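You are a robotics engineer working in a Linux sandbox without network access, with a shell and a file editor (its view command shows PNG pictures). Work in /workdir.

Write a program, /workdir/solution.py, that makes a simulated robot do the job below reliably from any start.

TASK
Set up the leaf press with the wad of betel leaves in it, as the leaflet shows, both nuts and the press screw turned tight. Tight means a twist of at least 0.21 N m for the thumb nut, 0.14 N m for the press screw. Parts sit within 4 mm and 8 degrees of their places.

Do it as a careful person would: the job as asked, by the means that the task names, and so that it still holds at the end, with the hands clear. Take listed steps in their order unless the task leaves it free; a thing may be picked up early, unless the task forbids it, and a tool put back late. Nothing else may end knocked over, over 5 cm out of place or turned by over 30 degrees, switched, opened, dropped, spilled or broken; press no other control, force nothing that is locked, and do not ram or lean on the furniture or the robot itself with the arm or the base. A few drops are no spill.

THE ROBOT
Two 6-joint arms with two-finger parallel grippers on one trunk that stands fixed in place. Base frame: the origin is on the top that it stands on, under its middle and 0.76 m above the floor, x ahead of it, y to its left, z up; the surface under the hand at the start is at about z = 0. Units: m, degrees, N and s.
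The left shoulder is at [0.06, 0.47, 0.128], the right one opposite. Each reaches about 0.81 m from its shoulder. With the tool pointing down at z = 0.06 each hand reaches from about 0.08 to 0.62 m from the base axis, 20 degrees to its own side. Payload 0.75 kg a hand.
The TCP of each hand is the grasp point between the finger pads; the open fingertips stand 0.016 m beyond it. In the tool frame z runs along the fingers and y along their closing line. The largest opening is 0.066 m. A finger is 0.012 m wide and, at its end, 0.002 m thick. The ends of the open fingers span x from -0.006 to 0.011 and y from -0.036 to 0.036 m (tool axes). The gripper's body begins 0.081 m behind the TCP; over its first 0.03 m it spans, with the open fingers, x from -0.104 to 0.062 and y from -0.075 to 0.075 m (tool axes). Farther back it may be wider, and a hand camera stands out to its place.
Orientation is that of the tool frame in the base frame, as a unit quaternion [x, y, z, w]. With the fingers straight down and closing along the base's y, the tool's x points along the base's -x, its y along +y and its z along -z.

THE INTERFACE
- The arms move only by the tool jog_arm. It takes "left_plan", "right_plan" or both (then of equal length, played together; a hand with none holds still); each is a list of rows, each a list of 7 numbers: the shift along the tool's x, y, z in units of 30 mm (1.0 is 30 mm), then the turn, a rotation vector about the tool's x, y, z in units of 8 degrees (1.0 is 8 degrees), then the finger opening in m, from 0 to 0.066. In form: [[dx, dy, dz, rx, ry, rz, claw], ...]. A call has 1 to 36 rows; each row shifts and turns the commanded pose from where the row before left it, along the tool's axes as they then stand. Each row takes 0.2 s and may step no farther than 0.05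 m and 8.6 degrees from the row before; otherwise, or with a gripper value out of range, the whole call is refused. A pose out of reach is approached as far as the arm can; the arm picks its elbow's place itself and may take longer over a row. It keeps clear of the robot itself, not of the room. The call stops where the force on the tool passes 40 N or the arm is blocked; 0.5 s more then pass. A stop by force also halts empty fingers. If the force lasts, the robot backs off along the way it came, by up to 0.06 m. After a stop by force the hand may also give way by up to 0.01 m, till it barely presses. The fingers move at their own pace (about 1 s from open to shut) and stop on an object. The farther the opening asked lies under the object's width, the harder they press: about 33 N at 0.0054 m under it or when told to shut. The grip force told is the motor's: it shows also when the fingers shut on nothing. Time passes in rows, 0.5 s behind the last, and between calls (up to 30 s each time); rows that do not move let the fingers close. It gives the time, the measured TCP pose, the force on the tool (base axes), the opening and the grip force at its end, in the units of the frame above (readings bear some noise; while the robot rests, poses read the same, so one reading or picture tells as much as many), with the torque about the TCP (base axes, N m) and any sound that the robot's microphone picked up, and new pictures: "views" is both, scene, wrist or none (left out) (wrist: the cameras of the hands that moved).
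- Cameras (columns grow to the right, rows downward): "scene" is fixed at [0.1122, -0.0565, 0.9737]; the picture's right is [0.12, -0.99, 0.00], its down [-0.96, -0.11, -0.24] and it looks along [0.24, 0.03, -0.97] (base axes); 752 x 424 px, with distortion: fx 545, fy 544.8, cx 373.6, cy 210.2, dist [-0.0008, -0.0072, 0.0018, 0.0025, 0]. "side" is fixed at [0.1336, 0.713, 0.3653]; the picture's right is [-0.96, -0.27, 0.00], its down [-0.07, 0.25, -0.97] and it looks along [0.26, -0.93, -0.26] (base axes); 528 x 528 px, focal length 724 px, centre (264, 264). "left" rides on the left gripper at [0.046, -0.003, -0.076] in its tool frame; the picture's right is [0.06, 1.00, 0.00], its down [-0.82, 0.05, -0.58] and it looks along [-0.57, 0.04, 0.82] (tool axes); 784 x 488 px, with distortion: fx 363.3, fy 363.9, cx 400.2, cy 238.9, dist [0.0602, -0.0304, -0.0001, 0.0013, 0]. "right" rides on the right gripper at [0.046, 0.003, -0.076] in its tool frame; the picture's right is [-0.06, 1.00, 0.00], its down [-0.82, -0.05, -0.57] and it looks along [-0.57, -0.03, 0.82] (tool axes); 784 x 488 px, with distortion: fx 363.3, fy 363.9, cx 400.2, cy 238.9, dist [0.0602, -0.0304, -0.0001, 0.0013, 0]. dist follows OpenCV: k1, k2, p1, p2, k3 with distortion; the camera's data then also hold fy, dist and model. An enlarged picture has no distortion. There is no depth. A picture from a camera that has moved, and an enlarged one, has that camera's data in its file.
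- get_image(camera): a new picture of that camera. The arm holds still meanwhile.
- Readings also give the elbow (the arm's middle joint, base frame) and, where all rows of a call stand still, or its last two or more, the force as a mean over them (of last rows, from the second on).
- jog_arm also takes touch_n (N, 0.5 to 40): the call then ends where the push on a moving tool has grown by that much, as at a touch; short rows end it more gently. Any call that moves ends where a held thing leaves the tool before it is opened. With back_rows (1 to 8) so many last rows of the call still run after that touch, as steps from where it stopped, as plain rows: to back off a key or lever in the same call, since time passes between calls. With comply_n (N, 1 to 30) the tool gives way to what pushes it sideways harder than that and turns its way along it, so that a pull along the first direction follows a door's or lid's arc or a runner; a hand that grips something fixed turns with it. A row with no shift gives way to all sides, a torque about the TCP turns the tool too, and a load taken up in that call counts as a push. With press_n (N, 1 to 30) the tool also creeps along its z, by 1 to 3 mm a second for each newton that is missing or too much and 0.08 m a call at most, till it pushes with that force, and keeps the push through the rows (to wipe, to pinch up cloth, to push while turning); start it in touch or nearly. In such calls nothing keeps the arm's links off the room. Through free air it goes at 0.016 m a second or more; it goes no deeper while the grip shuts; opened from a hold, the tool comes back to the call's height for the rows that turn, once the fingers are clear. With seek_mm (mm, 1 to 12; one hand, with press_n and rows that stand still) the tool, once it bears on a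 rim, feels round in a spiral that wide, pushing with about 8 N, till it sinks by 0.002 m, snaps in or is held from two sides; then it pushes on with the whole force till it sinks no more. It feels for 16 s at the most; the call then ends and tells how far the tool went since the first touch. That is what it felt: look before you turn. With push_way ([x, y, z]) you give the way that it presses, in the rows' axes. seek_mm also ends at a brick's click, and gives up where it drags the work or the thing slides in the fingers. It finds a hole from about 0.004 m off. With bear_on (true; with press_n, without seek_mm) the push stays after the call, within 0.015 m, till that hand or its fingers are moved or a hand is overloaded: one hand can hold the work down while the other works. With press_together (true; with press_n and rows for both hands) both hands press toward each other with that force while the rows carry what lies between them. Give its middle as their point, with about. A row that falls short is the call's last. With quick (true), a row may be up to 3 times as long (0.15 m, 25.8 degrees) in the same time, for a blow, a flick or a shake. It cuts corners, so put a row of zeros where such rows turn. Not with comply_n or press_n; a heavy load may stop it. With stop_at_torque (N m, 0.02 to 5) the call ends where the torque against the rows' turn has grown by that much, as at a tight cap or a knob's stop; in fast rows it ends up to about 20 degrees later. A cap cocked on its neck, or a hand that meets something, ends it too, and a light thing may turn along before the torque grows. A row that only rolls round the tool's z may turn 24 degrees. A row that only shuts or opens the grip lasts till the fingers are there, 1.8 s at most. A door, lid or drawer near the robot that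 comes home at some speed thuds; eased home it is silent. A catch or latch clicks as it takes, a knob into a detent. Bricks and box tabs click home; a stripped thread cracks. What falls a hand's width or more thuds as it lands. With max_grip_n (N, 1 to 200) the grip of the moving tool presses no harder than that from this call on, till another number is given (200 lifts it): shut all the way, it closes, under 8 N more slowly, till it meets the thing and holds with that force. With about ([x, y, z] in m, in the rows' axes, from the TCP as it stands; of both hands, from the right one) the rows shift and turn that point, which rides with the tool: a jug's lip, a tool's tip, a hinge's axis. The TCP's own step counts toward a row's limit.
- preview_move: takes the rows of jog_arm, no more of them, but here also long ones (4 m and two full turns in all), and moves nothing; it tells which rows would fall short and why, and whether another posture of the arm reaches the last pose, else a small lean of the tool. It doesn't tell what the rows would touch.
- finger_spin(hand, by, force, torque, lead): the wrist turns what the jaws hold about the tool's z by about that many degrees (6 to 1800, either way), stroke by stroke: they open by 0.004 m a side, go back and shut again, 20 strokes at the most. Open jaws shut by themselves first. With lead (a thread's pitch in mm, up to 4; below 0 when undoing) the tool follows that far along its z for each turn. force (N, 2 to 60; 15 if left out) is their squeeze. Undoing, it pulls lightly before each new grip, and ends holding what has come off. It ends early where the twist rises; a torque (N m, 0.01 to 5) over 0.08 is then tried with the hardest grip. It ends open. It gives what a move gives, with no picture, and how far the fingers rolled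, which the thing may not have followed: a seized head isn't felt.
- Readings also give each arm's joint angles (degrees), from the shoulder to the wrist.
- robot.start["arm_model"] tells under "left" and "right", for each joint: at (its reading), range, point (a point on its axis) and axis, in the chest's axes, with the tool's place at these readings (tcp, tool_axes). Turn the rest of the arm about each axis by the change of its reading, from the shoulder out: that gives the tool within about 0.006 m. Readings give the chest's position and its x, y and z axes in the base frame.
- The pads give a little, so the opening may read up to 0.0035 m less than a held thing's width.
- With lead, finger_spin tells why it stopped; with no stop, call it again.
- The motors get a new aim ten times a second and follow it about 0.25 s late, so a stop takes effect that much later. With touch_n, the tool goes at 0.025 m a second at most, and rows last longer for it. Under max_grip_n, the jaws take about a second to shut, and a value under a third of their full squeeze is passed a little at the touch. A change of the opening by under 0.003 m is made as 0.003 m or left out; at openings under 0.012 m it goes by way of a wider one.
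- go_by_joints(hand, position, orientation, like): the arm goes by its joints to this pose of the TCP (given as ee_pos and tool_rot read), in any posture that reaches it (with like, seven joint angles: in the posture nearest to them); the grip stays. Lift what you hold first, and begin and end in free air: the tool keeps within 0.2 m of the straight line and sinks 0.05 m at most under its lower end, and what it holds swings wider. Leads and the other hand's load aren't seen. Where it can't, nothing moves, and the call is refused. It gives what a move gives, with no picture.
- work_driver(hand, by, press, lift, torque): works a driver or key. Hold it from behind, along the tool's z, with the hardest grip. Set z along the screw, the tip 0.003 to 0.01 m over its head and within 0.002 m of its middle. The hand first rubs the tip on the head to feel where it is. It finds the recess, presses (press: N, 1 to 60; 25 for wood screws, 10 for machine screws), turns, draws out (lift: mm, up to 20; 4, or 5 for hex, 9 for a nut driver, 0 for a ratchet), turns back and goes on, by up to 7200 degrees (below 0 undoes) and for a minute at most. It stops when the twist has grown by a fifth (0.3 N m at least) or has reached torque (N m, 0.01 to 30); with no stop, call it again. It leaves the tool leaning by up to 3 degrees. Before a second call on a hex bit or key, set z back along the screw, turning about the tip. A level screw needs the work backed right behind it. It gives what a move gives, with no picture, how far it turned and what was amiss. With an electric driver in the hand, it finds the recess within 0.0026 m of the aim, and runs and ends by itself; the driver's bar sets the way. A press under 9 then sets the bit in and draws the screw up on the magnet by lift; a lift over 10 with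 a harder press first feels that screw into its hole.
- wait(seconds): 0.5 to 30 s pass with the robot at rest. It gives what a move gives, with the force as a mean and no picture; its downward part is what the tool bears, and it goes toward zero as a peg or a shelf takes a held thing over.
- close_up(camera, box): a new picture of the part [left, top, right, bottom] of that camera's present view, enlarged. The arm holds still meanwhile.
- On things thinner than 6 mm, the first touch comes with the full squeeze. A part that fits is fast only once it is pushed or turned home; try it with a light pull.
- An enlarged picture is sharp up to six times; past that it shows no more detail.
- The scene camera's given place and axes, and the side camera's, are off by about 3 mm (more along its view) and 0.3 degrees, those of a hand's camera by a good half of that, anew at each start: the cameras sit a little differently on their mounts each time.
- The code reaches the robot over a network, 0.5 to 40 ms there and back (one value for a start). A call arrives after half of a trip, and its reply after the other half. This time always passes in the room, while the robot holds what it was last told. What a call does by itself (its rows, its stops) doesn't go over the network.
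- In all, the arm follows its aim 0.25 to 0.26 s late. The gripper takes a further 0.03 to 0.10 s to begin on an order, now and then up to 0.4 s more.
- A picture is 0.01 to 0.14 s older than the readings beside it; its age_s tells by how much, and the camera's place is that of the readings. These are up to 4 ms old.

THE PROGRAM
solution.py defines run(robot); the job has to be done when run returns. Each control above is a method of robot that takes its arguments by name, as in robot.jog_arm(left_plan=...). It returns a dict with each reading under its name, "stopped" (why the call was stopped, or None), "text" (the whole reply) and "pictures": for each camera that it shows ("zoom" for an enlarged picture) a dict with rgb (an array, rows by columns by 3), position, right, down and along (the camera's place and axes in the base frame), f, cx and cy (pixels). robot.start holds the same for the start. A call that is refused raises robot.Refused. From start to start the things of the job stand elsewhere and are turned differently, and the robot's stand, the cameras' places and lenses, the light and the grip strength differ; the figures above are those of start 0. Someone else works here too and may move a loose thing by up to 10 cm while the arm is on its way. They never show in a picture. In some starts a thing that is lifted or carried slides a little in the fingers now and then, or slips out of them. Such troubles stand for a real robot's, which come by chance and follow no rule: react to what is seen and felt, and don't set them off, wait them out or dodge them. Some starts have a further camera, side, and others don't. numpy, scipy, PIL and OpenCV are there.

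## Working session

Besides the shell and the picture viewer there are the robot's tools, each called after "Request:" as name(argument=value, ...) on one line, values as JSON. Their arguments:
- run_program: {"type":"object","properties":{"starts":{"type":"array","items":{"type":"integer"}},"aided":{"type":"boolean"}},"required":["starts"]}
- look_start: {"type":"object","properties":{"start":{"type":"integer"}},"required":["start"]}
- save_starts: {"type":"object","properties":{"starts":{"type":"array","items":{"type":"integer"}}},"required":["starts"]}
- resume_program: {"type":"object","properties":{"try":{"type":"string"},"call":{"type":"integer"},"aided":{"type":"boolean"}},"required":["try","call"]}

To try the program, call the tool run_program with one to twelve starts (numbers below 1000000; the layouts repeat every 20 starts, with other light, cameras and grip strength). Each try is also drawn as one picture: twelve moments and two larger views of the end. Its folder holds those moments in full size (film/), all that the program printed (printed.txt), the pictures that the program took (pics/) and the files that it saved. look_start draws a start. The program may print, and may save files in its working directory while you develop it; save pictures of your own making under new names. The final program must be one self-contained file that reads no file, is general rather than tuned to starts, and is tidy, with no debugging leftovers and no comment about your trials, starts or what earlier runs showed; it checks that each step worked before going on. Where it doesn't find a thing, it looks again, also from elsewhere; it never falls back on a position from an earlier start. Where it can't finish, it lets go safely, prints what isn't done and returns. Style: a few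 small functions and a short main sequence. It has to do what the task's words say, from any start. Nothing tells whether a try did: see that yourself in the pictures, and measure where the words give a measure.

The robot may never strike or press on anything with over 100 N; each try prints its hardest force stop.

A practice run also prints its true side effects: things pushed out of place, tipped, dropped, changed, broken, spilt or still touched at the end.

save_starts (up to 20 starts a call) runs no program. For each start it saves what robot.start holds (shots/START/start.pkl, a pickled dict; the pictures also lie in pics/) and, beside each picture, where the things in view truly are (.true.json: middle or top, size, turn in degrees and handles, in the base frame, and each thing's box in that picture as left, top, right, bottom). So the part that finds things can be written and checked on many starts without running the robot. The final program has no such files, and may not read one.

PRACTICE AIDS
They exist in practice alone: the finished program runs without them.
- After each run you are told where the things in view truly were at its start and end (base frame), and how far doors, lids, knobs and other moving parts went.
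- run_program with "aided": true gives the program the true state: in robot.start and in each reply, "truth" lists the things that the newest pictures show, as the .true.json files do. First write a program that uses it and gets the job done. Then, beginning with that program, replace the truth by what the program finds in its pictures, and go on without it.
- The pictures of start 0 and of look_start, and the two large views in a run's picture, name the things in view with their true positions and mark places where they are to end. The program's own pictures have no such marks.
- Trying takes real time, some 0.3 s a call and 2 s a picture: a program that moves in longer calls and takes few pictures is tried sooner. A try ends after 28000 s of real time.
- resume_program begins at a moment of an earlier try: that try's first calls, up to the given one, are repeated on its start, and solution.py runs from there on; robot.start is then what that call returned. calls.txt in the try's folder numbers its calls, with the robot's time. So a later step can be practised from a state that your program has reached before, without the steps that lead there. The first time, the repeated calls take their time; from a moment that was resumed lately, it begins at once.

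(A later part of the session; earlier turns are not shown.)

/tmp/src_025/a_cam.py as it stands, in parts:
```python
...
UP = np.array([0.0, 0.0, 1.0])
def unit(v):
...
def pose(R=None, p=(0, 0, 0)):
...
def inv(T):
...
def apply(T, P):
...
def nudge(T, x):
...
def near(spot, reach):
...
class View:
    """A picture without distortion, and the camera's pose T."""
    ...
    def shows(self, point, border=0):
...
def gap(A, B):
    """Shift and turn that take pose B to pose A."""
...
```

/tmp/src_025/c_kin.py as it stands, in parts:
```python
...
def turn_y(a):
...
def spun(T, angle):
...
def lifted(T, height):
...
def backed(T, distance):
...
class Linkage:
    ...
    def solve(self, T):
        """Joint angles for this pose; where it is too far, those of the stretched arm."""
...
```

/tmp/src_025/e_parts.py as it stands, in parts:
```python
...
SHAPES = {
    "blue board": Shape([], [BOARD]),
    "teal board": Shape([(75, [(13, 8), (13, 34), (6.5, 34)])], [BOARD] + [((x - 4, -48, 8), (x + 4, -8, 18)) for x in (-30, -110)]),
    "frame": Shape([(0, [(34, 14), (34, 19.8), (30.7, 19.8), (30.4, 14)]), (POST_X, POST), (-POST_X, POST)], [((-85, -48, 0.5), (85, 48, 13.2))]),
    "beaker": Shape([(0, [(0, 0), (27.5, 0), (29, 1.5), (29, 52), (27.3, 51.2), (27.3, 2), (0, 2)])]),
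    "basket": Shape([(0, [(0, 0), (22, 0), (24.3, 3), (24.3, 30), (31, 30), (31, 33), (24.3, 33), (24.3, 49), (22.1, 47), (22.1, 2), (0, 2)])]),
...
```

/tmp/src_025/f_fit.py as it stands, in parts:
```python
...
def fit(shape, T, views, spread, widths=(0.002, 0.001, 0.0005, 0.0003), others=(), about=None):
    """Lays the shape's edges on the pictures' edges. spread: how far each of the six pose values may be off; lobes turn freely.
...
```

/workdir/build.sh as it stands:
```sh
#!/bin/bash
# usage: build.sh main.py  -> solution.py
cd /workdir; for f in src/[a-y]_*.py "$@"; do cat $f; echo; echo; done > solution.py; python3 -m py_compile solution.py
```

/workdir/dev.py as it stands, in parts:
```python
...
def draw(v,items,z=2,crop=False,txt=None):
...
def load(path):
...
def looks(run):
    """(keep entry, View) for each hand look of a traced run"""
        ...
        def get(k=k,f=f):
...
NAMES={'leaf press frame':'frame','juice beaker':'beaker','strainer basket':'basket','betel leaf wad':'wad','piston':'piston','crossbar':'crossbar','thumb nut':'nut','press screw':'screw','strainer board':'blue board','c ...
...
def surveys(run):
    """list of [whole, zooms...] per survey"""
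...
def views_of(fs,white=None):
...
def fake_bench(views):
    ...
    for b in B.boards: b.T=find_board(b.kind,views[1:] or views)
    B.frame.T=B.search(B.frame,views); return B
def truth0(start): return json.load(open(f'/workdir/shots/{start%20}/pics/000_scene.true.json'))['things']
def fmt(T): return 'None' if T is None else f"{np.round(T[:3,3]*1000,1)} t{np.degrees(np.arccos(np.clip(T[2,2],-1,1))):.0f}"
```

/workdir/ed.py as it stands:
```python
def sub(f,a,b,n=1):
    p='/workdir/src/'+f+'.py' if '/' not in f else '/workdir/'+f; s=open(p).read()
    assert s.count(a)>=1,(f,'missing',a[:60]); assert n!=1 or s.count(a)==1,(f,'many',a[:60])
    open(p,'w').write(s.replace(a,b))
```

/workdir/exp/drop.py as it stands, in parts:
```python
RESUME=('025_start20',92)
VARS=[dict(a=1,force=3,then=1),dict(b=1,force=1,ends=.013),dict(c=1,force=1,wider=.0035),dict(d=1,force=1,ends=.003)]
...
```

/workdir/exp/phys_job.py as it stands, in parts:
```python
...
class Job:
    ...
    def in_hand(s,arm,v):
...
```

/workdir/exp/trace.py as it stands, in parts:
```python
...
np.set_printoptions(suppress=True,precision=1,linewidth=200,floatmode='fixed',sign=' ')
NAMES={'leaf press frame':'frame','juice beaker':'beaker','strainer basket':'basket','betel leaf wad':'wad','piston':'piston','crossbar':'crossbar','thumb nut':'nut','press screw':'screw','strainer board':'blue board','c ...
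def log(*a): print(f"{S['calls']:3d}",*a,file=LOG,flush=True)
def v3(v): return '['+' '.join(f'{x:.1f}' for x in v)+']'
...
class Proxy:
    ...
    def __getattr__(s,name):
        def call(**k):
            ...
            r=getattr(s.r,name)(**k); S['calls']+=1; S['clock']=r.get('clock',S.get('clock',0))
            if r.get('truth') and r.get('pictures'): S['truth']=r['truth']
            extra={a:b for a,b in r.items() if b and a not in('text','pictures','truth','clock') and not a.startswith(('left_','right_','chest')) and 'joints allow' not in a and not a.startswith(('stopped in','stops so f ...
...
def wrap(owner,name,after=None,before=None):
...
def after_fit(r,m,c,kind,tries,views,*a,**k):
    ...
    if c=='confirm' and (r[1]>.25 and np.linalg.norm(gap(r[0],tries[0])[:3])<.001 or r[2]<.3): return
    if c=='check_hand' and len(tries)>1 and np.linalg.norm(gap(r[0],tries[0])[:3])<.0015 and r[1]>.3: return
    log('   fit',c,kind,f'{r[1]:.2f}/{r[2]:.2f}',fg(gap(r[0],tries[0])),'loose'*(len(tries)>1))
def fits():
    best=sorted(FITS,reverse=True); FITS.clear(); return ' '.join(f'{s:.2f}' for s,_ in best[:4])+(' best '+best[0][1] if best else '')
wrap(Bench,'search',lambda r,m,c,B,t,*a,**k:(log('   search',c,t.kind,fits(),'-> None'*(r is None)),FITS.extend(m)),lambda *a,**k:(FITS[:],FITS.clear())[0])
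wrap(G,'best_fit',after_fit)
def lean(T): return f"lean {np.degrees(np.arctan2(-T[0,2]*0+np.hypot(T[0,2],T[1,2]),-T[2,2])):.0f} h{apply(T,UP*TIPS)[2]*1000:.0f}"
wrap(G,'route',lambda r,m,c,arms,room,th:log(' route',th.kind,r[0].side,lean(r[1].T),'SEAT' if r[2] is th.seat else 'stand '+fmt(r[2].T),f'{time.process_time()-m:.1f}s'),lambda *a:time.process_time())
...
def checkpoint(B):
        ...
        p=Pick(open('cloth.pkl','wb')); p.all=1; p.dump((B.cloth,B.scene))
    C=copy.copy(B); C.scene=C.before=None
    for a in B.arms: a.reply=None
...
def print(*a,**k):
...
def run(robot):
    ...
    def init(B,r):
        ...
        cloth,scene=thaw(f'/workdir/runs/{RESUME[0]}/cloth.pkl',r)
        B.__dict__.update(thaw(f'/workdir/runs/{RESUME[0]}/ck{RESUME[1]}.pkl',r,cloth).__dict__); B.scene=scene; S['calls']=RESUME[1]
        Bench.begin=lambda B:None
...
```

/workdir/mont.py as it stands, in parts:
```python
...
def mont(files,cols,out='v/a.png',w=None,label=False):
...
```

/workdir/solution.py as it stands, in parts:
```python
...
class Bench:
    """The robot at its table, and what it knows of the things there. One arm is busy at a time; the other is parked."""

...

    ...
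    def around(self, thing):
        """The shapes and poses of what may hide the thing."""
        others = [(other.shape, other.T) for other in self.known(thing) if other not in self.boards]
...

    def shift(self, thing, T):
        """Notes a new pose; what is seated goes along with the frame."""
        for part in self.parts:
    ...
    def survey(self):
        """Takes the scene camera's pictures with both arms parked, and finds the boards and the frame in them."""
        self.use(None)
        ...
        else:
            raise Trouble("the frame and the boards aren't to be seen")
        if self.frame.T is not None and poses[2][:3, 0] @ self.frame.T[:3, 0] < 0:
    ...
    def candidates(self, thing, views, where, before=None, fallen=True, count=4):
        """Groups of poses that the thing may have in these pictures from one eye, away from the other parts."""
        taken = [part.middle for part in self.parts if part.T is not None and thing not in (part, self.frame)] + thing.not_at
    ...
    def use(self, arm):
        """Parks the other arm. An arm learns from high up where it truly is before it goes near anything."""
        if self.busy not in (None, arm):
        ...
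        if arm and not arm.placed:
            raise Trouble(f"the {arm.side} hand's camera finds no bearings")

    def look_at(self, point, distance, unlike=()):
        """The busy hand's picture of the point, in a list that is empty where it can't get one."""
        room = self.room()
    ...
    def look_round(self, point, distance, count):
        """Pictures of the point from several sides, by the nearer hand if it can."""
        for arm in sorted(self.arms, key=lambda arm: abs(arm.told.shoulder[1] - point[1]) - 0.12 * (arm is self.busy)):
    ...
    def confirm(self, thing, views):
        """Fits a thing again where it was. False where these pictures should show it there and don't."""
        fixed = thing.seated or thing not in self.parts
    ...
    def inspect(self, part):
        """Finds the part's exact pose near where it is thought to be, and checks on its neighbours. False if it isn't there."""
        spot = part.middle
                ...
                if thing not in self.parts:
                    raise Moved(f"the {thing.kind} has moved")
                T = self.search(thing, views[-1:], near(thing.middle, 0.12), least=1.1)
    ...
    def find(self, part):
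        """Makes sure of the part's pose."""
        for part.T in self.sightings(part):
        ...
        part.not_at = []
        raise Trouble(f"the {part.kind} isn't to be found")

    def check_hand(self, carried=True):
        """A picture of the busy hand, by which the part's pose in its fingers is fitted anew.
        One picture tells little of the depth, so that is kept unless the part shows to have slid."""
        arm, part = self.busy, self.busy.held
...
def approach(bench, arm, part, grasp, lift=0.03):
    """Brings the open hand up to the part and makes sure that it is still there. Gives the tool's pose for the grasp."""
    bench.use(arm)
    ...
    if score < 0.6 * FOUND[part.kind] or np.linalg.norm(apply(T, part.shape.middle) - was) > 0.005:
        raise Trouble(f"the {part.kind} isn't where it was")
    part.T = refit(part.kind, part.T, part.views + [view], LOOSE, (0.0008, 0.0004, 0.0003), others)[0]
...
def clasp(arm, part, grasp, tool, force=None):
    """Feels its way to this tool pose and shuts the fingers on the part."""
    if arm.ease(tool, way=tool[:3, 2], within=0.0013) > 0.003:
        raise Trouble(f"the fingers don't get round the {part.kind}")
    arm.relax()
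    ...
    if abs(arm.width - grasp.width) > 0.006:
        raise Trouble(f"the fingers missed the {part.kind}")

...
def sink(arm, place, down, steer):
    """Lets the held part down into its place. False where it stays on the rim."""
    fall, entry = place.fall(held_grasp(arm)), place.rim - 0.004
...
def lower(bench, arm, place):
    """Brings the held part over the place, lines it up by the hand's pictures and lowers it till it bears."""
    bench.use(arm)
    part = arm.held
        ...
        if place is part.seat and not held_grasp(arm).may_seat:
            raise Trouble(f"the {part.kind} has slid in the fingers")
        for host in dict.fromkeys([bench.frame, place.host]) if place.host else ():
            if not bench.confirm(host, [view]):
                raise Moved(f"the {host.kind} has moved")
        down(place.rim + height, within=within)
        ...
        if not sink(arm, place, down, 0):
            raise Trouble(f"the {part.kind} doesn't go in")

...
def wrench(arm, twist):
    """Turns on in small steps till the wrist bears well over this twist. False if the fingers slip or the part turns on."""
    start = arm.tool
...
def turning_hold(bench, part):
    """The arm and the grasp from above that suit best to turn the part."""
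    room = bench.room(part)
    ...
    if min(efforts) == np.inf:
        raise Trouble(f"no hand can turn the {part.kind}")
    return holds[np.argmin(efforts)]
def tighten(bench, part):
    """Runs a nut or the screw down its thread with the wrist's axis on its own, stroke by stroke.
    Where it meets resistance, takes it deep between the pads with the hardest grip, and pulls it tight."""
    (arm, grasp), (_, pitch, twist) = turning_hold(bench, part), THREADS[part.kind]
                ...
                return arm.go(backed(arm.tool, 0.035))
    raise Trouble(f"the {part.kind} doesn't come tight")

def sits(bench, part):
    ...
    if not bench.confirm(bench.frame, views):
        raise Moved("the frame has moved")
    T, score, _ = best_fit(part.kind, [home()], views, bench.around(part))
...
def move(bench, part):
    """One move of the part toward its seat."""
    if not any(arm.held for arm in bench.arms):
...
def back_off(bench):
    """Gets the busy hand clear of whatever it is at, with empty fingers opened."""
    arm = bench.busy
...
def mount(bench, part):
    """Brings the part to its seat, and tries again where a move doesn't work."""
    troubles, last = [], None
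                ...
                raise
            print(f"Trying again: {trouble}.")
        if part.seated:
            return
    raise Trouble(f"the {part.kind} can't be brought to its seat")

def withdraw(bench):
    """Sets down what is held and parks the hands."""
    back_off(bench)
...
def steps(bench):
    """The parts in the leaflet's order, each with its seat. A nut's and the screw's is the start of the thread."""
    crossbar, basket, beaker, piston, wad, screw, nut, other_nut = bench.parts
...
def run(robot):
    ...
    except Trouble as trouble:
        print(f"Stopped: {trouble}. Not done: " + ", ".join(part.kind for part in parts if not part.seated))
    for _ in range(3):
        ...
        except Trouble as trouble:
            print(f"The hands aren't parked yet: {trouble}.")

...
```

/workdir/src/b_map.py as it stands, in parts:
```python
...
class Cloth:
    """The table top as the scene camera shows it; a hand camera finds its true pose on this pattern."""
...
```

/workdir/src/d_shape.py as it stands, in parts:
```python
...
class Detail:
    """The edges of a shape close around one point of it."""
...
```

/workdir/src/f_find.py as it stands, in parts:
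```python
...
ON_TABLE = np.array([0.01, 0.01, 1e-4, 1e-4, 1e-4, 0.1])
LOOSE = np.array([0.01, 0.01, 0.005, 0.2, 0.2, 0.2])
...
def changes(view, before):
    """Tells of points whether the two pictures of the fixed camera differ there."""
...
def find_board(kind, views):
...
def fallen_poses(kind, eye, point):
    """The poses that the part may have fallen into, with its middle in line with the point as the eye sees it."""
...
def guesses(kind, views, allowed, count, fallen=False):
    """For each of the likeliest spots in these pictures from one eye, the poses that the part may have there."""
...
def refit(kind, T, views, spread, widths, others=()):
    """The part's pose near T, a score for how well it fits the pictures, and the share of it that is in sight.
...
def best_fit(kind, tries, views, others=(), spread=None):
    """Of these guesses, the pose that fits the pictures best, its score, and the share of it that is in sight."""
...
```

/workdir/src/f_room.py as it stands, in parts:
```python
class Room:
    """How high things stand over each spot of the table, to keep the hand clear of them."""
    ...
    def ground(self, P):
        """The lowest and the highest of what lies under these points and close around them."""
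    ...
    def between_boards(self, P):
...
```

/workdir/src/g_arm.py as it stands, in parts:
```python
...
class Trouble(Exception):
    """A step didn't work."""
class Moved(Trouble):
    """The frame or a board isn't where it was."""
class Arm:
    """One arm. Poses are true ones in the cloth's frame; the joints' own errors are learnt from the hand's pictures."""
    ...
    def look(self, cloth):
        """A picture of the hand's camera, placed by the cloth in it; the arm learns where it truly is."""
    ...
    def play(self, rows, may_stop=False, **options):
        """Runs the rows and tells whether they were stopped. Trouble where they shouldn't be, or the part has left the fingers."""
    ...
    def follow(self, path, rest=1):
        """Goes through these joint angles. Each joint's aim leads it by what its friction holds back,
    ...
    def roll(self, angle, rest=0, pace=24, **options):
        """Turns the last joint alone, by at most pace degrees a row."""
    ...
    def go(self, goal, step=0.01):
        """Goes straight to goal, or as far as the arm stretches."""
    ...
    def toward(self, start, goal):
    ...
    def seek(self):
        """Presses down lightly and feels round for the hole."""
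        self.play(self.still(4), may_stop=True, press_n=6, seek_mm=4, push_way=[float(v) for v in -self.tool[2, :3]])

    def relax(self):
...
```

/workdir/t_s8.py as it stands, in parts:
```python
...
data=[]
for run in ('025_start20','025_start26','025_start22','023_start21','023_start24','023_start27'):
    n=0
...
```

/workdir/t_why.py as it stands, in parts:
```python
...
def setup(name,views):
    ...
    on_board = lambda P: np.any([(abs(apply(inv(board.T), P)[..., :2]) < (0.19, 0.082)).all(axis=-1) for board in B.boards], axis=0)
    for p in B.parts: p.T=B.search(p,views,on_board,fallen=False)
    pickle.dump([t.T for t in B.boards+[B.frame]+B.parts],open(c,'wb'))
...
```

```bash
cd /workdir && ./py - <<'E'
from ed import sub
sub('h_plan','"beaker": (15, [(0.058, 0.066, 0.046, 0.008, (0, 15, -15))','"beaker": (15, [(0.058, 0.066, 0.046, 0.005, (0, 15, -15))')
sub('h_plan','''    floor: how high over it the finger ends have to stay."""

    def __init__(self, local, host=None, rim=0.0, floor=-1.0):
        self.local, self.host, self.rim, self.floor = local, host, rim, floor
''','''    floor: how high over it the finger ends have to stay. snug: it leaves the part next to no play."""

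    def __init__(self, local, host=None, rim=0.0, floor=-1.0, snug=False):
        self.local, self.host, self.rim, self.floor, self.snug, self.misses = local, host, rim, floor, snug, 0
''')
sub('h_plan','max(0.006 * grasp.rolled, ','max(0.025 * abs(grasp.T[2, 1]) * grasp.rolled, ')
sub('h_plan','''    """The tool's pose T in a part's frame, the hand's points as it opens there, and what speaks against this grasp."""
''','''    """The tool's pose T in a part's frame, the hand's points as it opens there, and what speaks against this grasp.
    The camera should see a threaded part from the side, and the wad falls straightest from upright fingers."""
''')
sub('h_plan','''        self.may_seat = not self.rolled and self.lean < (100 if kind in THREADS else 35)
''','''        self.may_seat = not self.rolled and self.lean < (100 if kind in THREADS else 35)
        self.cost += 6 * max(0, abs(T[2, :3] @ SIGHT) - 0.8) * (kind in THREADS) + (kind == "wad") * (self.lean > 5)
''')
sub('h_plan','''TURNING = (''','''SIGHT = np.array([-0.47, 0, 0.88])  # from the hand's camera to the pads
TURNING = (''')
sub('h_plan','''        ways += [(0, roll, 0, *ways[0][3:6], 0.0045) for roll in (12, -12, 20, -20, 30, -30)]
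''','''        ways += [(0, side * roll, 0, 0.03, opening, 0.0055, depth) for side in (1, -1) for roll, opening, depth in
                 ((12, 0.042, 0.0045), (20, 0.042, 0.0045), (30, 0.04, 0.006), (40, 0.038, 0.0085), (48, 0.036, 0.0105))]
''')
sub('h_plan','''width, opening, 40 * abs(x) + 400 * less + 0.3 * (0 < abs(lean) < 10))''','''width, opening, 40 * abs(x) + 400 * less + 0.3 * (0 < abs(lean) < 10) + 0.03 * abs(roll))''')
E
cat > src/i_bench.py <<'E'
FOUND = {"blue board": 0.22, "teal board": 0.22, "frame": 0.22, "crossbar": 0.3, "basket": 0.32, "beaker": 0.33, "piston": 0.27,
         "wad": 0.2, "screw": 0.26, "nut": 0.4}
SLEEVE = (0.075, 0, 0.034)
GRIPPED = np.array([0.002, 0.002, 0.0001, 0.02, 0.02, 0.03])
SLID = np.array([0.003, 0.001, 0.003, 0.03, 0.12, 0.03])
SIDEWAYS = np.array([0.003, 0.003, 1e-4, 1e-4, 1e-4, 1e-4])


class Bench:
    """The robot at its table, and what it knows of the things there. One arm is busy at a time; the other is parked."""

    def __init__(self, robot):
        self.robot, self.arms = robot, [Arm(robot, side) for side in ("left", "right")]
        self.boards = [Thing("blue board"), Thing("teal board")]
        self.frame = Thing("frame")
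        self.parts = [Thing(kind) for kind in ("crossbar", "basket", "beaker", "piston", "wad", "screw", "nut", "nut")]
        self.busy = self.scene = self.first = self.cloth = None

    def known(self, without=None):
        return [thing for thing in [*self.boards, self.frame, *self.parts] if thing.T is not None and thing is not without]

    def room(self, without=None):
        return Room(self.known(without), self.cloth.dishes if self.cloth else np.zeros((0, 2)))

    def around(self, thing):
        """The shapes and poses of what may hide the thing."""
        others = [(other.shape, other.T) for other in self.known(thing) if other not in self.boards]
        return others + [(arm.held.shape, arm.tool @ arm.held.in_hand) for arm in self.arms if arm.held]

    def shift(self, thing, T):
        """Notes a new pose; what is seated goes along with the frame."""
        for part in self.parts:
            if part.seated and thing is self.frame:
                part.T = T @ inv(thing.T) @ part.T
        thing.T = T

    def on_boards(self, P):
        return np.any([(abs(apply(inv(board.T), P)[..., :2]) < (0.19, 0.082)).all(axis=-1) for board in self.boards], axis=0)

    def begin(self):
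        for arm in self.arms:
            arm.follow(joint_line([arm.q, arm.true.solve(arm.parking)]))
        self.survey()
        for part in self.parts:
            part.T = next(iter(self.search(part, self.scene, self.on_boards, fallen=False)), None)
        self.first, self.cloth = self.scene[0], Cloth(self.scene, self.known())

    def survey(self):
        """Takes the scene camera's pictures with both arms parked, and finds the boards and the frame in them."""
        self.use(None)
        for _ in range(3):
            whole = View(self.robot.get_image(camera="scene")["pictures"]["scene"], self.first and self.first.white)
            pieces = [close_up(self.robot, "scene", whole, np.array([x, y, 0]), 0.135) for x in (0.2, 0.42) for y in (-0.22, 0, 0.22)]
            self.scene = [whole] + [view for view in pieces if view]
            if all([self.place(thing) for thing in (*self.boards, self.frame)]):
                return
        raise Trouble("the frame and the boards aren't to be seen")

    def place(self, thing):
        """Finds a board or the frame in the scene camera's pictures. A pose that they bear out stays, as the hands' are sharper."""
        if thing.T is not None:
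            T, score, _ = best_fit(thing.kind, [thing.T], self.scene[1:], self.around(thing))
            if score > FOUND[thing.kind] and np.linalg.norm(apply(T, thing.shape.points) - thing.points, axis=1).max() < 0.008:
                return True
        T = find_board(thing.kind, self.scene[1:]) if thing in self.boards else next(iter(self.search(thing, self.scene, least=1)), None)
        if T is not None:
            self.shift(thing, spun(T, np.pi) if thing is self.frame and thing.T is not None and T[:3, 0] @ thing.T[:3, 0] < 0 else T)
        return thing.T is not None

    def candidates(self, thing, views, where, fallen=True, count=4):
        """Groups of poses that the thing may have in these pictures from one eye, away from the other parts."""
        taken = [part.middle for part in self.parts if part.T is not None and thing not in (part, self.frame)] + thing.not_at
        taken += [apply(self.boards[1].T, SLEEVE)] if thing.kind == "nut" else []
        eye = views[0].eye

        def allowed(P):
            rays, ok = unit(P - eye), where(P)
            for spot in taken:
                ok &= rays @ unit(spot - eye) < np.cos(0.016 / np.linalg.norm(spot - eye))
            return ok
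        return guesses(thing.kind, views, allowed, count, fallen)

    def search(self, thing, views, where=near(UP, 1), fallen=True, least=0.65):
        """The poses at which something looks like the thing in these pictures from one eye, the likeliest first."""
        found, room = [], thing in self.parts and self.room(thing)
        for tries in self.candidates(thing, views, where, fallen):
            sharp = [view for view in views[1:] if view.shows(tries[0][:3, 3], 30)][:1] or views[:1]
            T, score, _ = best_fit(thing.kind, tries, sharp, self.around(thing))
            if score > least * FOUND[thing.kind] and (not room or room.bears(apply(T, thing.shape.points))):
                found.append((score, T))
        return [T for _, T in sorted(found, key=lambda result: -result[0])]

    def use(self, arm):
        """Parks the other arm. An arm learns from high up where it truly is before it goes near anything."""
        if self.busy not in (None, arm):
            self.busy.travel(self.busy.parking, self.room())
        self.busy, views = arm, []
        for x in (0.15, 0.3, 0.1, 0.4, 0.2) if arm else ():
            if not arm.placed:
                views += self.look_at(np.array([x, self.frame.T[1, 3], 0]), 0.4, views)
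        if arm and not arm.placed:
            raise Trouble(f"the {arm.side} hand's camera finds no bearings")

    def look_at(self, point, distance, unlike=()):
        """The busy hand's picture of the point, in a list that is empty where it can't get one."""
        room = self.room()
        T = viewpoint(self.busy, room, point, distance, unlike)
        if T is None:
            return []
        self.busy.travel(T, room)
        return [self.busy.look(self.cloth)]

    def look_round(self, point, distance, count):
        """Pictures of the point from several sides, by the nearer hand if it can."""
        for arm in sorted(self.arms, key=lambda arm: abs(arm.told.shoulder[1] - point[1]) - 0.12 * (arm is self.busy)):
            self.use(arm)
            views = []
            for _ in range(count):
                views += self.look_at(point, distance, views)
            if views:
                return views
        return []

    def confirm(self, thing, views):
        """Fits a thing again where it was. False where these pictures should show it there and don't."""
        fixed = thing.seated or thing not in self.parts
        T, score, sight = best_fit(thing.kind, [thing.T], views, self.around(thing), ON_TABLE if fixed else LOOSE)
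        slight = fixed and np.linalg.norm(apply(T, thing.shape.points) - thing.points, axis=1).max() < 0.004
        if score > FOUND[thing.kind] and sight > (0.08 if slight else 0.3):
            self.shift(thing, T)
        return score > 0.65 * FOUND[thing.kind] or sight < 0.5

    def sight(self, place, view):
        """Fits the place's host again, and for a thread the stud or the hole itself."""
        for host in dict.fromkeys([self.frame, place.host]):
            if not self.confirm(host, [view]):
                raise Moved(f"the {host.kind} has moved")
        if self.busy.held.kind in THREADS:
            mouth = Detail(host.shape, place.local[:3, 3] + UP * place.rim)
            T, found, _ = fit(mouth, host.T, [view], SIDEWAYS, (0.001, 0.0005, 0.0003, 0.0002), self.around(host))
            if found > 0.3:
                self.shift(host, T)

    def inspect(self, part):
        """Finds the part's exact pose near where it is thought to be, and checks on its neighbours. False if it isn't there."""
        spot, room, results = part.middle, self.room(part), []
        views = self.look_round(np.r_[spot[:2], part.points[:, 2].max()], 0.17, 2)
        if views:
            groups = [[part.T], fallen_poses(part.kind, spot + UP, spot)]
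            groups += [tries for view in views for tries in self.candidates(part, [view], near(spot, 0.05), count=1)]
            results = [best_fit(part.kind, tries, views, self.around(part)) for tries in groups]
        T, score, _ = max((r for r in results if room.bears(apply(r[0], part.shape.points))), key=lambda r: r[1], default=(None, 0, 0))
        part.T, part.views, part.not_at = (T, views, []) if score > FOUND[part.kind] else (None, [], part.not_at + [spot])
        for thing in self.known(part) if views else ():
            if not thing.seated and np.linalg.norm(thing.middle - spot) < 0.17 and not self.confirm(thing, views):
                if thing not in self.parts:
                    raise Moved(f"the {thing.kind} has moved")
                thing.T = next(iter(self.search(thing, views[-1:], near(thing.middle, 0.12), least=1.1)), thing.T)
        return part.T is not None

    def sightings(self, part):
        """Poses that the part may have: where it was, where the scene has changed, in its seat, elsewhere on the boards,
        and wherever else the hands' cameras show something like it."""
        yield part.T
        self.survey()
        changed, room = changes(self.scene[0], self.first), self.room()
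        fresh = self.search(part, self.scene, changed)
        yield from fresh[:1] + [part.seat.T] + fresh[1:5]
        yield from self.search(part, self.scene, self.on_boards)[:3]
        for y in np.linspace(*room.sides, 4):
            for x in (0.15, 0.3, 0.45):
                for view in self.look_round(np.array([x, y, 0]), 0.28, 1):
                    yield from self.search(part, [view], lambda P: changed(P) | room.between_boards(P), least=1)[:1]

    def find(self, part):
        """Makes sure of the part's pose."""
        for part.T in self.sightings(part):
            if part.T is None or any(np.linalg.norm(part.middle - spot) < 0.012 for spot in part.not_at):
                part.T = None
            elif self.inspect(part):
                return
        part.not_at = []
        raise Trouble(f"the {part.kind} isn't to be found")

    def check_hand(self, carried=True):
        """A picture of the busy hand, by which the part's pose in its fingers is fitted anew.
        One picture tells little of the depth, so that is kept unless the part shows to have slid."""
        arm, part = self.busy, self.busy.held
        view = arm.look(self.cloth)
        own = copy.copy(view)
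        own.T = arm.eye

        def slid(shifts, turns):
            pivot, turns = pose(p=(PADS, 0, 0.01)), (0,) if part.kind == "wad" else turns
            return best_fit(part.kind, [nudge(pivot, np.r_[x, 0, z, 0, a, 0]) @ inv(pivot) @ part.in_hand
                                        for x, z in shifts for a in turns], [own], spread=SLID)
        T, score, _ = slid([(0, 0), (0, 0.004)], (0, 0.2, -0.2))
        seen = [unit(apply(place, part.shape.middle) - own.eye) for place in (T, part.in_hand)]
        if score < FOUND[part.kind]:
            T, score, _ = slid([(x, z) for x in (0, 0.005, -0.005) for z in (0, 0.005, -0.005, 0.01)], np.linspace(-0.75, 0.75, 7))
        elif not carried or (np.linalg.norm(seen[0] - seen[1]) < 0.012 and np.linalg.norm(gap(T, part.in_hand)[3:]) < 0.06):
            T = best_fit(part.kind, [part.in_hand], [own], spread=GRIPPED)[0]
        if score > 0.75 * FOUND[part.kind]:
            part.in_hand = T
        else:
            part.askew = True
        return view
E
cat > src/j_job.py <<'E'
STROKE = np.radians(142)
WRIST_FRICTION = 0.14
ON_THREAD = np.array([0.002, 0.002, 0.001, 0.01, 0.01, 0.01])
PROBES = 0.0012 * np.array([(0, 0, 0), (0, 1, 0), (0, -1, 0), (1, 0, 0), (-1, 0, 0)])


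def approach(bench, arm, part, grasp, lift=0.03):
    """Brings the open hand up to the part and makes sure that it is still there. Gives the tool's pose for the grasp."""
    bench.use(arm)
    spin, was = best_spin(arm, grasp, bench.room(part), part, lift=lift)[1], part.middle
    tool, arm.claw = spun(part.T, spin) @ grasp.T, grasp.opening
    arm.travel(arm.toward(tool, backed(tool, 0.035)), bench.room())
    view, others = arm.look(bench.cloth), bench.around(part)
    T, score, _ = best_fit(part.kind, [part.T], [view], others)
    if score < 0.55 * FOUND[part.kind] or np.linalg.norm(np.cross(apply(T, part.shape.middle) - was, unit(was - view.eye))) > 0.005:
        raise Trouble(f"the {part.kind} isn't where it was")
    part.T = refit(part.kind, part.T, part.views + [view], LOOSE, (0.0008, 0.0004, 0.0003), others)[0]
    return spun(part.T, spin) @ grasp.T


def clasp(arm, part, grasp, tool, force=None):
    """Feels its way to this tool pose and shuts the fingers on the part."""
    if arm.ease(tool, way=tool[:3, 2], within=0.0013) > 0.003:
        raise Trouble(f"the fingers don't get round the {part.kind}")
    arm.relax()
    arm.fingers(0, force or GRIPS[part.kind][0])
    if abs(arm.width - grasp.width) > 0.006:
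        raise Trouble(f"the fingers missed the {part.kind}")


def pick(bench, part):
    room = bench.room(part)
    part.askew = part.kind == "wad" and np.ptp(room.ground(part.points)) > 0.003
    arm, grasp, _ = route(bench.arms, room, part)
    tool = approach(bench, arm, part, grasp)
    clasp(arm, part, grasp, tool)
    arm.held, part.in_hand, part.T = part, inv(pose(tool[:3, :3], arm.tool[:3, 3])) @ part.T, None
    bench.check_hand(carried=False)
    arm.go(lifted(arm.tool, 0.05))


def watch(bench, place):
    """A picture of the held part near its place. Trouble where it has slid so far that its way has to be planned anew."""
    part = bench.busy.held
    before, view = part.in_hand, bench.check_hand()
    slide = np.linalg.norm(part.in_hand - before, axis=0)
    if slide[2] > 0.1 or slide[3] > 0.005 or (part.askew and place is part.seat):
        raise Trouble(f"the {part.kind} has slid in the fingers")
    return view


def down(arm, T, height, **how):
    """Feels its way with the held part to this height over the pose T, and gives the height that it has got to."""
    return arm.ease(lifted(T, height) @ inv(arm.held.in_hand), point=arm.held.in_hand[:3, 3], **how) + height


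def sink(arm, place, T, steer=0.8):
    """Lets the held part down into its place. False where it stays on the rim."""
    fall, entry = place.fall(held_grasp(arm)), place.rim - 0.004
    if entry > max(fall, 0.003) and down(arm, T, entry, steer=steer) > entry + 0.0025:
        return False
    bears = place.snug or not place.host
    return down(arm, T, fall or (-0.004 if bears else -0.0015), steer=steer / 4 if bears and not fall else steer) < max(fall + 0.0025, 0.55 * place.rim)


def lower(bench, arm, place):
    """Brings the held part over the place, lines it up by the hand's pictures and lowers it till it bears.
    After each miss it aims a little to another side."""
    bench.use(arm)
    part = arm.held
    spin = best_spin(arm, held_grasp(arm), bench.room(), part, place)[1]
    target = lambda: spun(place.T @ pose(p=PROBES[place.misses % len(PROBES)]), spin)
    arm.travel(arm.toward(*(lifted(target(), place.rim + height) @ inv(part.in_hand) for height in (0, 0.028))), bench.room())
    view = watch(bench, place)
    if place.host:
        bench.sight(place, view)
    down(arm, target(), place.rim + 0.012)
    watch(bench, place)
    down(arm, target(), place.rim + 0.003, within=0.001 if place.host else 0.003)
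    went_in = sink(arm, place, target()) or not place.host
    if not went_in and part.kind == "crossbar":
        arm.seek()
        went_in = sink(arm, place, target(), steer=0)
    if went_in and place.snug:
        bench.check_hand()
        went_in = gap(arm.tool @ part.in_hand, place.T)[2] < 0.55 * place.rim and (arm.tool @ part.in_hand)[2, 2] > np.cos(0.15)
    if not went_in:
        place.misses += 1
        raise Trouble(f"the {part.kind} doesn't go in")


def put(bench, arm, place):
    """Sets the held part down at the place. The fingers part by a hair first, so that it stays upright."""
    part = arm.held
    lower(bench, arm, place)
    arm.relax()
    arm.held, part.T = None, place.T
    for wider in (0.0035, 0.0065):
        arm.fingers(arm.width + wider)
    arm.go(backed(arm.tool, 0.035))


def wrench(arm, twist):
    """Turns on in small steps till the wrist bears well over this twist. False if the fingers slip or the part turns on."""
    start = arm.tool
    for _ in range(14):
        arm.roll(np.radians(2), rest=2)
        if arm.twist > 1.25 * twist + WRIST_FRICTION:
            return True
        if np.linalg.norm(gap(arm.tool, start)[:3]) > 0.003:
            break
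    return False


def turning_hold(bench, part):
    """The arm and the grasp from above that suit best to turn the part."""
    room = bench.room(part)
    holds = [(arm, grasp) for grasp in grasps(part.kind) if grasp.lean < 10 for arm in bench.arms]
    efforts = [best_spin(arm, grasp, room, part, lift=0)[0] + grasp.cost + 0.1 * grasp.lean for arm, grasp in holds]
    if min(efforts) == np.inf:
        raise Trouble(f"no hand can turn the {part.kind}")
    return holds[np.argmin(efforts)]


def tighten(bench, part):
    """Runs a nut or the screw down its thread with the wrist's axis on its own, stroke by stroke.
    Where it meets resistance, takes it deep between the pads with the hardest grip, and pulls it tight."""
    (arm, grasp), (_, pitch, twist) = turning_hold(bench, part), THREADS[part.kind]
    axis, start = approach(bench, arm, part, grasp, lift=0) @ pose(p=(PADS, 0, 0)), part.middle

    def grip(angle, offset, force=None):
        arm.roll(angle - arm.q[5], rest=1)
        part.T = best_fit(part.kind, [part.T], [arm.look(bench.cloth)], bench.around(part), ON_THREAD)[0]
        tool = spun(pose(axis[:3, :3], axis[:3, 3] + part.middle - start), angle - arm.true.solve(axis)[5])
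        clasp(arm, part, grasp, tool @ pose(p=offset), force)

    def release():
        arm.relax()
        arm.fingers(grasp.opening)

    for _ in range(14):
        grip(-STROKE, (-0.0005, 0, 0))
        stopped = arm.roll(2 * STROKE, pace=8, may_stop=True, stop_at_torque=0.1)
        part.T = lifted(part.T, -pitch * (arm.q[5] + STROKE) / (2 * np.pi))
        release()
        if stopped:
            grip(arm.q[5] - np.radians(15), (-PADS, 0, 0.002), 200)
            tight = wrench(arm, twist)
            release()
            if tight:
                return arm.go(backed(arm.tool, 0.035))
    raise Trouble(f"the {part.kind} doesn't come tight")


def sits(bench, part):
    """Looks whether the part is where it belongs in the end: the wad anywhere in the basket, a nut or the screw well down its thread."""
    travel = THREADS.get(part.kind, [0])[0]
    home = lambda: lifted(part.seat.T, -travel)
    views = [bench.busy.look(bench.cloth)] + bench.look_round(apply(home(), 2 * part.shape.middle), 0.2, 1)
    if not bench.confirm(bench.frame, views):
        raise Moved("the frame has moved")
    tries = [lifted(home(), height) for height in np.arange(0, travel + 0.001, 0.003)]
    T, score, _ = best_fit(part.kind, tries, views, bench.around(part), ON_THREAD if travel else LOOSE)
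    off, slack = gap(T, home())[:3], 0.015 if part.kind == "wad" else 0.004
    part.seated = score > 0.6 * FOUND[part.kind] and np.linalg.norm(off[:2]) < slack and abs(off[2]) < max(slack, 0.6 * travel) and T[2, 2] > np.cos(0.14)
    part.T = nudge(home(), np.r_[off[:2], 0, 0, 0, 0]) if part.seated else part.T
    return part.seated


def move(bench, part):
    """One move of the part toward its seat."""
    if not any(arm.held for arm in bench.arms):
        bench.find(part)
        off = part.middle - apply(part.seat.T, part.shape.middle)
        there = np.linalg.norm(off[:2]) < 0.006 and part.T[2, 2] > 0.95 and -0.025 < off[2] < 0.012
        if there and part.kind in THREADS:
            tighten(bench, part)
            if not sits(bench, part):
                raise Trouble(f"the {part.kind} is tight before it is down")
        elif part.kind == "wad" and np.linalg.norm(off) < 0.016:
            part.seated = True
        if part.seated or (there and sits(bench, part)):
            return
        pick(bench, part)
    arm, _, place = route(bench.arms, bench.room(), part)
    put(bench, arm, place)
    if place is part.seat and part.kind not in THREADS:
        sits(bench, part)


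def back_off(bench):
    """Gets the busy hand clear of whatever it is at, with empty fingers opened."""
    arm = bench.busy
    if arm:
        arm.relax()
        if not arm.held:
            arm.fingers(max(arm.claw, arm.width + 0.01))
        arm.go(lifted(arm.tool, 0.05) if arm.held else backed(arm.tool, 0.05))


def mount(bench, part):
    """Brings the part to its seat, and tries again where a move doesn't work."""
    troubles, last = [], None
    for _ in range(20):
        try:
            if last:
                back_off(bench)
            if isinstance(last, Moved):
                bench.survey()
            last = None
            move(bench, part)
        except Trouble as trouble:
            last = trouble
            troubles.append(str(trouble))
            if troubles.count(str(trouble)) == len(PROBES):
                raise
            print(f"Trying again: {trouble}.")
        if part.seated:
            return
    raise Trouble(f"the {part.kind} can't be brought to its seat")


def withdraw(bench):
    """Sets down what is held and parks the hands."""
    back_off(bench)
    for arm in bench.arms:
        if arm.held:
            room, grasp = bench.room(), held_grasp(arm)
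            put(bench, arm, min(stands(room, arm.held.kind), key=lambda place: best_spin(arm, grasp, room, arm.held, place)[0]))
    bench.use(None)


def steps(bench):
    """The parts in the leaflet's order, each with its seat. A nut's and the screw's is the start of the thread."""
    crossbar, basket, beaker, piston, wad, screw, nut, other_nut = bench.parts
    beaker.seat = Place(pose(p=(0, 0, 0.016)), bench.frame, rim=0.005)
    basket.seat = Place(pose(p=(0, 0, 0.0385)), bench.frame, rim=0.03)
    wad.seat = Place(pose(p=(0, 0, 0.002)), basket, rim=0.047, floor=0.049)
    piston.seat = Place(pose(p=(0, 0, 0.0197)), basket, rim=0.029)
    crossbar.seat = Place(pose(p=(0, 0, 0.117)), bench.frame, rim=0.026, snug=True)
    nut.seat = Place(pose(p=(-0.062, 0, 0.134)), bench.frame, rim=0.009, snug=True)
    other_nut.seat = Place(pose(p=(0.062, 0, 0.134)), bench.frame, rim=0.009, snug=True)
    screw.seat = Place(pose(), crossbar, rim=0.014, snug=True)
    return [beaker, basket, wad, piston, crossbar, nut, other_nut, screw]


def run(robot):
    bench = Bench(robot)
    parts = steps(bench)
    try:
        bench.begin()
        for part in parts:
            mount(bench, part)
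    except Trouble as trouble:
        print(f"Stopped: {trouble}. Not done: " + ", ".join(part.kind for part in parts if not part.seated))
    for _ in range(3):
        try:
            return withdraw(bench)
        except Trouble as trouble:
            print(f"The hands aren't parked yet: {trouble}.")
E
./py - <<'E'
from ed import sub
sub('g_arm','''        """Presses down lightly and feels round for the hole."""
''','''        """Presses down lightly and feels round for the hole."""
        self.relax()
''')
sub('exp/trace.py',"'-> None'*(r is None))","f'-> {len(r)}')")
sub('exp/trace.py',"C.scene=C.before=None","C.scene=C.first=None")
sub('exp/trace.py',"B.scene=scene;","B.scene=scene; B.first=scene[0];")
sub('exp/trace.py',"    if c=='check_hand' and len(tries)>1 and np.linalg.norm(gap(r[0],tries[0])[:3])<.0015 and r[1]>.3: return","    if c=='slid' and len(tries)<8 and np.linalg.norm(gap(r[0],tries[0])[:3])<.0015 and r[1]>.3: return")
sub('exp/trace.py',"'loose'*(len(tries)>1))","len(tries))")
sub('exp/trace.py',"wrap(G,'best_fit',after_fit)","wrap(G,'best_fit',after_fit)\nwrap(G,'fit',lambda r,m,c,sh,T,*a,**k:isinstance(sh,Detail) and log('   mouth',f'{r[1]:.2f}/{r[2]:.2f}',v3(gap(r[0],T)[:3]*1000)))")
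sub('dev.py',"B.frame.T=B.search(B.frame,views); return B","B.cloth=None; B.frame.T=B.search(B.frame,views)[0]; return B")
sub('t_why.py',"B.frame.T=B.search(B.frame,views)","B.frame.T=B.search(B.frame,views)[0]")
sub('t_why.py',"p.T=B.search(p,views,on_board,fallen=False)","p.T=next(iter(B.search(p,views,on_board,fallen=False)),None)")
E
./build.sh exp/trace.py; ls runs/025_start37/*.pkl runs/025_start36/*.pkl
```

```text
runs/025_start36/ck9.pkl
runs/025_start36/cloth.pkl
runs/025_start36/keep.pkl
runs/025_start37/ck151.pkl
runs/025_start37/ck195.pkl
runs/025_start37/ck48.pkl
runs/025_start37/ck9.pkl
runs/025_start37/ck94.pkl
runs/025_start37/cloth.pkl
runs/025_start37/keep.pklTraceback (most recent call last):
  File "<stdin>", line 12, in <module>
  File "/workdir/ed.py", line 2, in sub
    p='/workdir/src/'+f+'.py' if '/' not in f else '/workdir/'+f; s=open(p).read()
                                                                    ~~~~^^^
FileNotFoundError: [Errno 2] No such file or directory: '/workdir/src/dev.py.py'
```

```bash
cd /workdir && ./py - <<'E'
from ed import sub
sub('./dev.py',"B.frame.T=B.search(B.frame,views); return B","B.cloth=None; B.frame.T=B.search(B.frame,views)[0]; return B")
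sub('./t_why.py',"B.frame.T=B.search(B.frame,views)","B.frame.T=B.search(B.frame,views)[0]")
sub('./t_why.py',"p.T=B.search(p,views,on_board,fallen=False)","p.T=next(iter(B.search(p,views,on_board,fallen=False)),None)")
E
cat >> dev.py <<'E'
def thawed(run,call):
    """the bench of a traced run at a checkpoint"""
    G=globals()
    def thaw(path,cloth=None):
        class Un(pickle.Unpickler):
            def persistent_load(s,i): return None if i=='robot' else cloth if i=='cloth' else G[i[6:]] if i.startswith('class') else SHAPES[i[6:]]
        return Un(open(path,'rb')).load()
    cloth,scene=thaw(f'/workdir/runs/{run}/cloth.pkl'); B=thaw(f'/workdir/runs/{run}/ck{call}.pkl',cloth); B.scene=scene; B.first=scene[0]
    if not hasattr(cloth,'dishes'): B.cloth=Cloth(scene,B.known())
    return B,steps(B)
def near_truth(T,kind,truth):
    m=apply(T,SHAPES[kind].middle); d=[np.linalg.norm(m-t['centre']) for t in truth if NAMES.get(t['name'])==kind]
    return min(d)*1000 if d else np.nan
E
cat > t_tmp.py <<'E'
from dev import *
B,parts=thawed('025_start37',195); bar=B.parts[0]
K=[k for k,g in looks('025_start37') if k['call']>203][0]; bar.T=[T for a,T in K['things'] if a=='crossbar'][0]; print(fmt(bar.T))
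room=B.room(bar); arm=B.arms[1]
for g in grasps('crossbar'):
    e=best_spin(arm,g,room,bar)[0]
    if e<np.inf: print('roll',np.degrees(np.arcsin(g.T[2,1])).round(),g.T[:3,3]*1000,round(e,1),round(g.cost,1))
t=time.time(); a,g,pl=route(B.arms,room,bar); print(a.side,np.degrees(np.arcsin(g.T[2,1])),fmt(pl.T),pl.fall(g),time.time()-t)
h=np.clip(room.height/.06*255,0,255).astype(np.uint8)[::-1,::-1]; cv2.imwrite('v/a.png',h)
# lost parts
for run,call,kind,n in(('025_start36',9,'beaker',1),('025_start22',603,'screw',-1),('025_start20',139,'piston',1)):
    B,parts=thawed(run,call); part=[p for p in parts if p.kind==kind][0]; part.T=None
    S=surveys(run); print(run,len(S))
    fs=S[n] if n>0 else [f for f in S if int(os.path.basename(f[0]).split('_')[0])>0][n]
    B.scene=views_of(fs,B.first.white); old=B.frame.T
    t=time.time(); print([B.place(x) for x in(*B.boards,B.frame)],gap(B.frame.T,old)[:3]*1000,time.time()-t)
    truth=[k['truth'] for k,g in looks(run)][-1 if kind!='piston' else 34]
    print([ (t['centre'],t['tilt']) for t in truth if NAMES.get(t['name'])==kind])
    ch=changes(B.scene[0],B.first)
    t=time.time(); print([fmt(T)+f' m{apply(T,part.shape.middle)*1000}' for T in B.search(part,B.scene,ch)],time.time()-t)
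E
./py t_tmp.py
```

```text
[ 202.00 -286.50   10.30] t51
roll 40.0 [-17.00  -5.40  11.93] 1.6 2.0
roll 40.0 [-17.00  -7.01  13.85] 1.6 3.0
roll -30.0 [ 23.00   6.70  17.10] 2.0 2.7
roll -40.0 [ 23.00   5.40  11.93] 1.4 2.0
roll -40.0 [ 23.00   7.01  13.85] 1.4 3.0
roll -40.0 [-17.00   7.01  13.85] 2.3 3.0
right -39.99999999999999 [130.00 -68.50   0.00] t0 0.01606969024216348 2.267355442047119
025_start36 5
[True, True, True] [ 0.00  0.00  0.00] 1.6861417293548584
[([0.089, 0.172, 0.029], 90)]
['[ 120.20  162.30   33.00] t92 m[  94.88  156.42   32.15]', '[247.40 177.00  -1.80] t14 m[ 252.00  172.62   23.43]'] 3.4019525051116943
025_start22 15
[True, True, True] [ 0.00  0.00  0.00] 1.663487195968628
[([0.443, -0.152, 0.015], 71)]
['[ 287.40 -145.90   25.50] t98 m[ 256.70 -145.93   21.28]', '[ 438.50 -178.50   27.30] t107 m[ 424.17 -152.59   18.29]', '[263.10 -84.80  74.90] t178 m[262.44 -83.66  43.92]', '[ 430.50 -132.70   71.70] t174 m[ 433.65 -133.89   40.86]', '[270.90 -69.20  69.60] t178 m[269.96 -68.68  38.64]', '[ 413.80 -136.80   71.50] t175 m[ 414.90 -139.17   40.65]'] 9.761106252670288
025_start20 2
[True, True, True] [ 0.00  0.00  0.00] 1.4112434387207031
[([0.323, -0.039, 0.131], 2)]
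['[ 505.30   22.50    1.50] t9 m[ 502.76   24.86   23.39]', '[ 517.80   31.00    7.10] t15 m[ 513.44   27.09   28.41]'] 4.765316009521484
```

View /workdir/v/a.png

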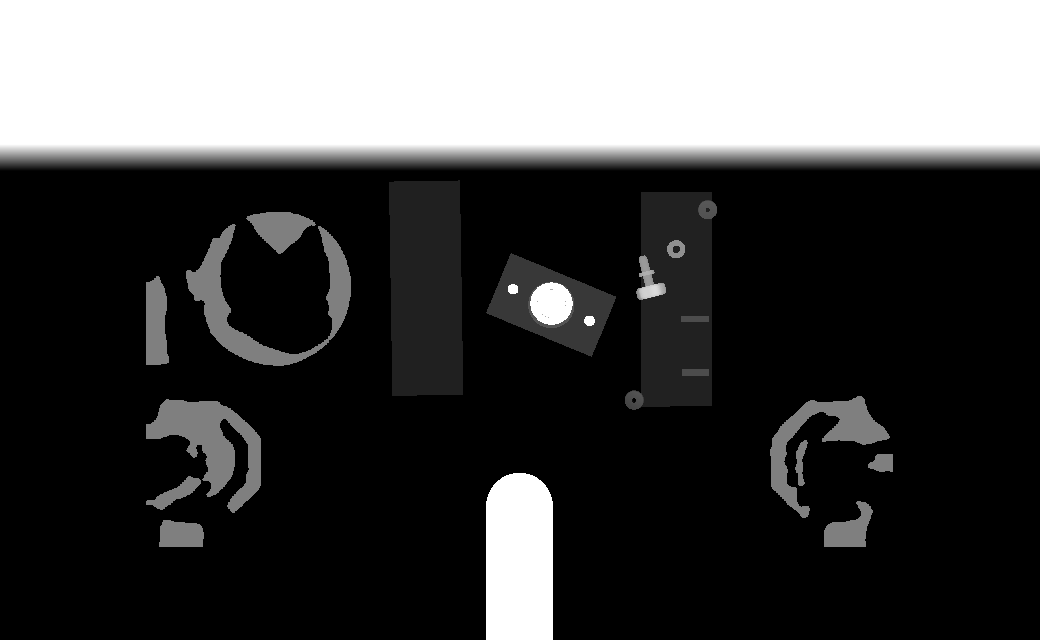

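```bash
cd /workdir && ./py - <<'E'
from ed import sub
sub('f_find','"screw": (0.019, 0.046, (), (90,), ','"screw": (0.019, 0.046, (), (90, 71, 180), ')
sub('f_find','''@ turn_y(np.pi / 2) for a in (0, 0.25, -0.25)]''','''@ turn_y(np.radians(b)) for a in (0, 0.25, -0.25) for b in falls[:2]]''')
E
cat > t_tmp.py <<'E'
from dev import *
class A: pass
ims=[]
def hand(k,v):
    B=Bench.__new__(Bench); arm=A(); B.busy=arm; B.cloth=None; arm.eye=k['eye']; arm.look=lambda c:v
    p=Thing(k['held'][0]); p.in_hand=k['held'][1]; arm.held=p; return B,p
import builtins
_bf=best_fit; L=[]
def best_fit(*a,**k):
    r=_bf(*a,**k); L.append(r[1]); return r
import dev; dev.best_fit=best_fit
for run in('025_start22','025_start33','025_start26'):
  for k,get in looks(run):
    if not k['held'] or k['held'][0] not in('screw','nut'): continue
    v=get(); B,p=hand(k,v); L.clear(); t=time.time(); B.check_hand(); tool=k['T']@inv(k['eye'])
    tr=[t for t in k['truth'] if NAMES.get(t['name'])==p.kind]; tr=min(tr,key=lambda t:np.linalg.norm(t['centre']-tool[:3,3]))
    T=tool@p.in_hand
    print(run,k['call'],p.kind,np.round(L,2),'askew'*p.askew,f"tilt {np.degrees(np.arccos(T[2,2])):.0f} true {tr['tilt']}",(apply(T,p.shape.middle)-tr['centre'])*1000,f'{time.time()-t:.1f}s')
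    if run=='025_start22' and p.kind=='screw': ims.append(draw(v,[(p.shape,T)],crop=400))
mont(ims,3)
E
./py t_tmp.py
```

```text
025_start22 302 nut [ 0.69]  tilt 1 true 1 [-3.83  2.20 -0.25] 0.1s
025_start22 305 nut [ 0.61  0.61]  tilt 0 true 1 [-3.87  2.08 -0.92] 0.1s
025_start22 311 nut [ 0.66  0.66]  tilt 0 true 0 [-3.68  2.24 -0.48] 0.1s
025_start22 449 nut [ 0.69]  tilt 9 true 10 [-3.87  2.87  0.46] 0.1s
025_start22 452 nut [ 0.64]  tilt 6 true 8 [-3.85  1.69 -2.21] 0.1s
025_start22 455 nut [ 0.57  0.57]  tilt 0 true 2 [-3.77  1.16 -1.76] 0.1s
025_start22 619 screw [ 0.16  0.26]  tilt 71 true 66 [-1.45 -4.64 -0.23] 2.5s
025_start22 622 screw [ 0.17  0.19] askew tilt 0 true 27 [ -5.77 -11.29   7.55] 2.5s
025_start22 626 screw [ 0.19  0.21]  tilt 12 true 26 [-7.60 -6.89 -1.09] 2.4s
025_start33 244 nut [ 0.72]  tilt 0 true 1 [-5.69 -6.98  1.15] 0.1s
025_start33 247 nut [ 0.60  0.58]  tilt 1 true 1 [-3.41 -5.22  0.48] 0.1s
025_start33 251 nut [ 0.59  0.58]  tilt 0 true 1 [-3.57 -5.30  0.05] 0.1s
025_start33 843 nut [ 0.66]  tilt 49 true 49 [-4.96 -5.45  1.27] 0.1s
025_start33 846 nut [ 0.76  0.74]  tilt 1 true 0 [-3.07 -6.16  0.84] 0.1s
025_start33 851 nut [ 0.71  0.72]  tilt 0 true 0 [-3.15 -5.81  0.47] 0.1s
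025_start26 276 nut [ 0.67]  tilt 41 true 41 [-2.42 -0.74  1.46] 0.1s
025_start26 279 nut [ 0.66  0.67]  tilt 1 true 0 [-1.40 -2.42  0.57] 0.1s
025_start26 282 nut [ 0.67  0.66]  tilt 1 true 1 [-1.35 -2.94  0.09] 0.1s
025_start26 417 nut [ 0.64]  tilt 1 true 2 [-2.01 -2.41  0.50] 0.1s
025_start26 420 nut [ 0.65  0.56]  tilt 1 true 1 [-2.47 -0.65 -0.42] 0.1s
025_start26 423 nut [ 0.65  0.51]  tilt 0 true 1 [-2.51  0.08 -1.21] 0.1s
025_start26 708 screw [ 0.52]  tilt 86 true 87 [-2.34 -2.70  0.25] 0.3s
025_start26 711 screw [ 0.57]  tilt 7 true 7 [-1.83 -2.79  0.16] 0.4s
025_start26 717 screw [ 0.52  0.50]  tilt 1 true 1 [-2.05 -2.41  1.01] 0.4s
```

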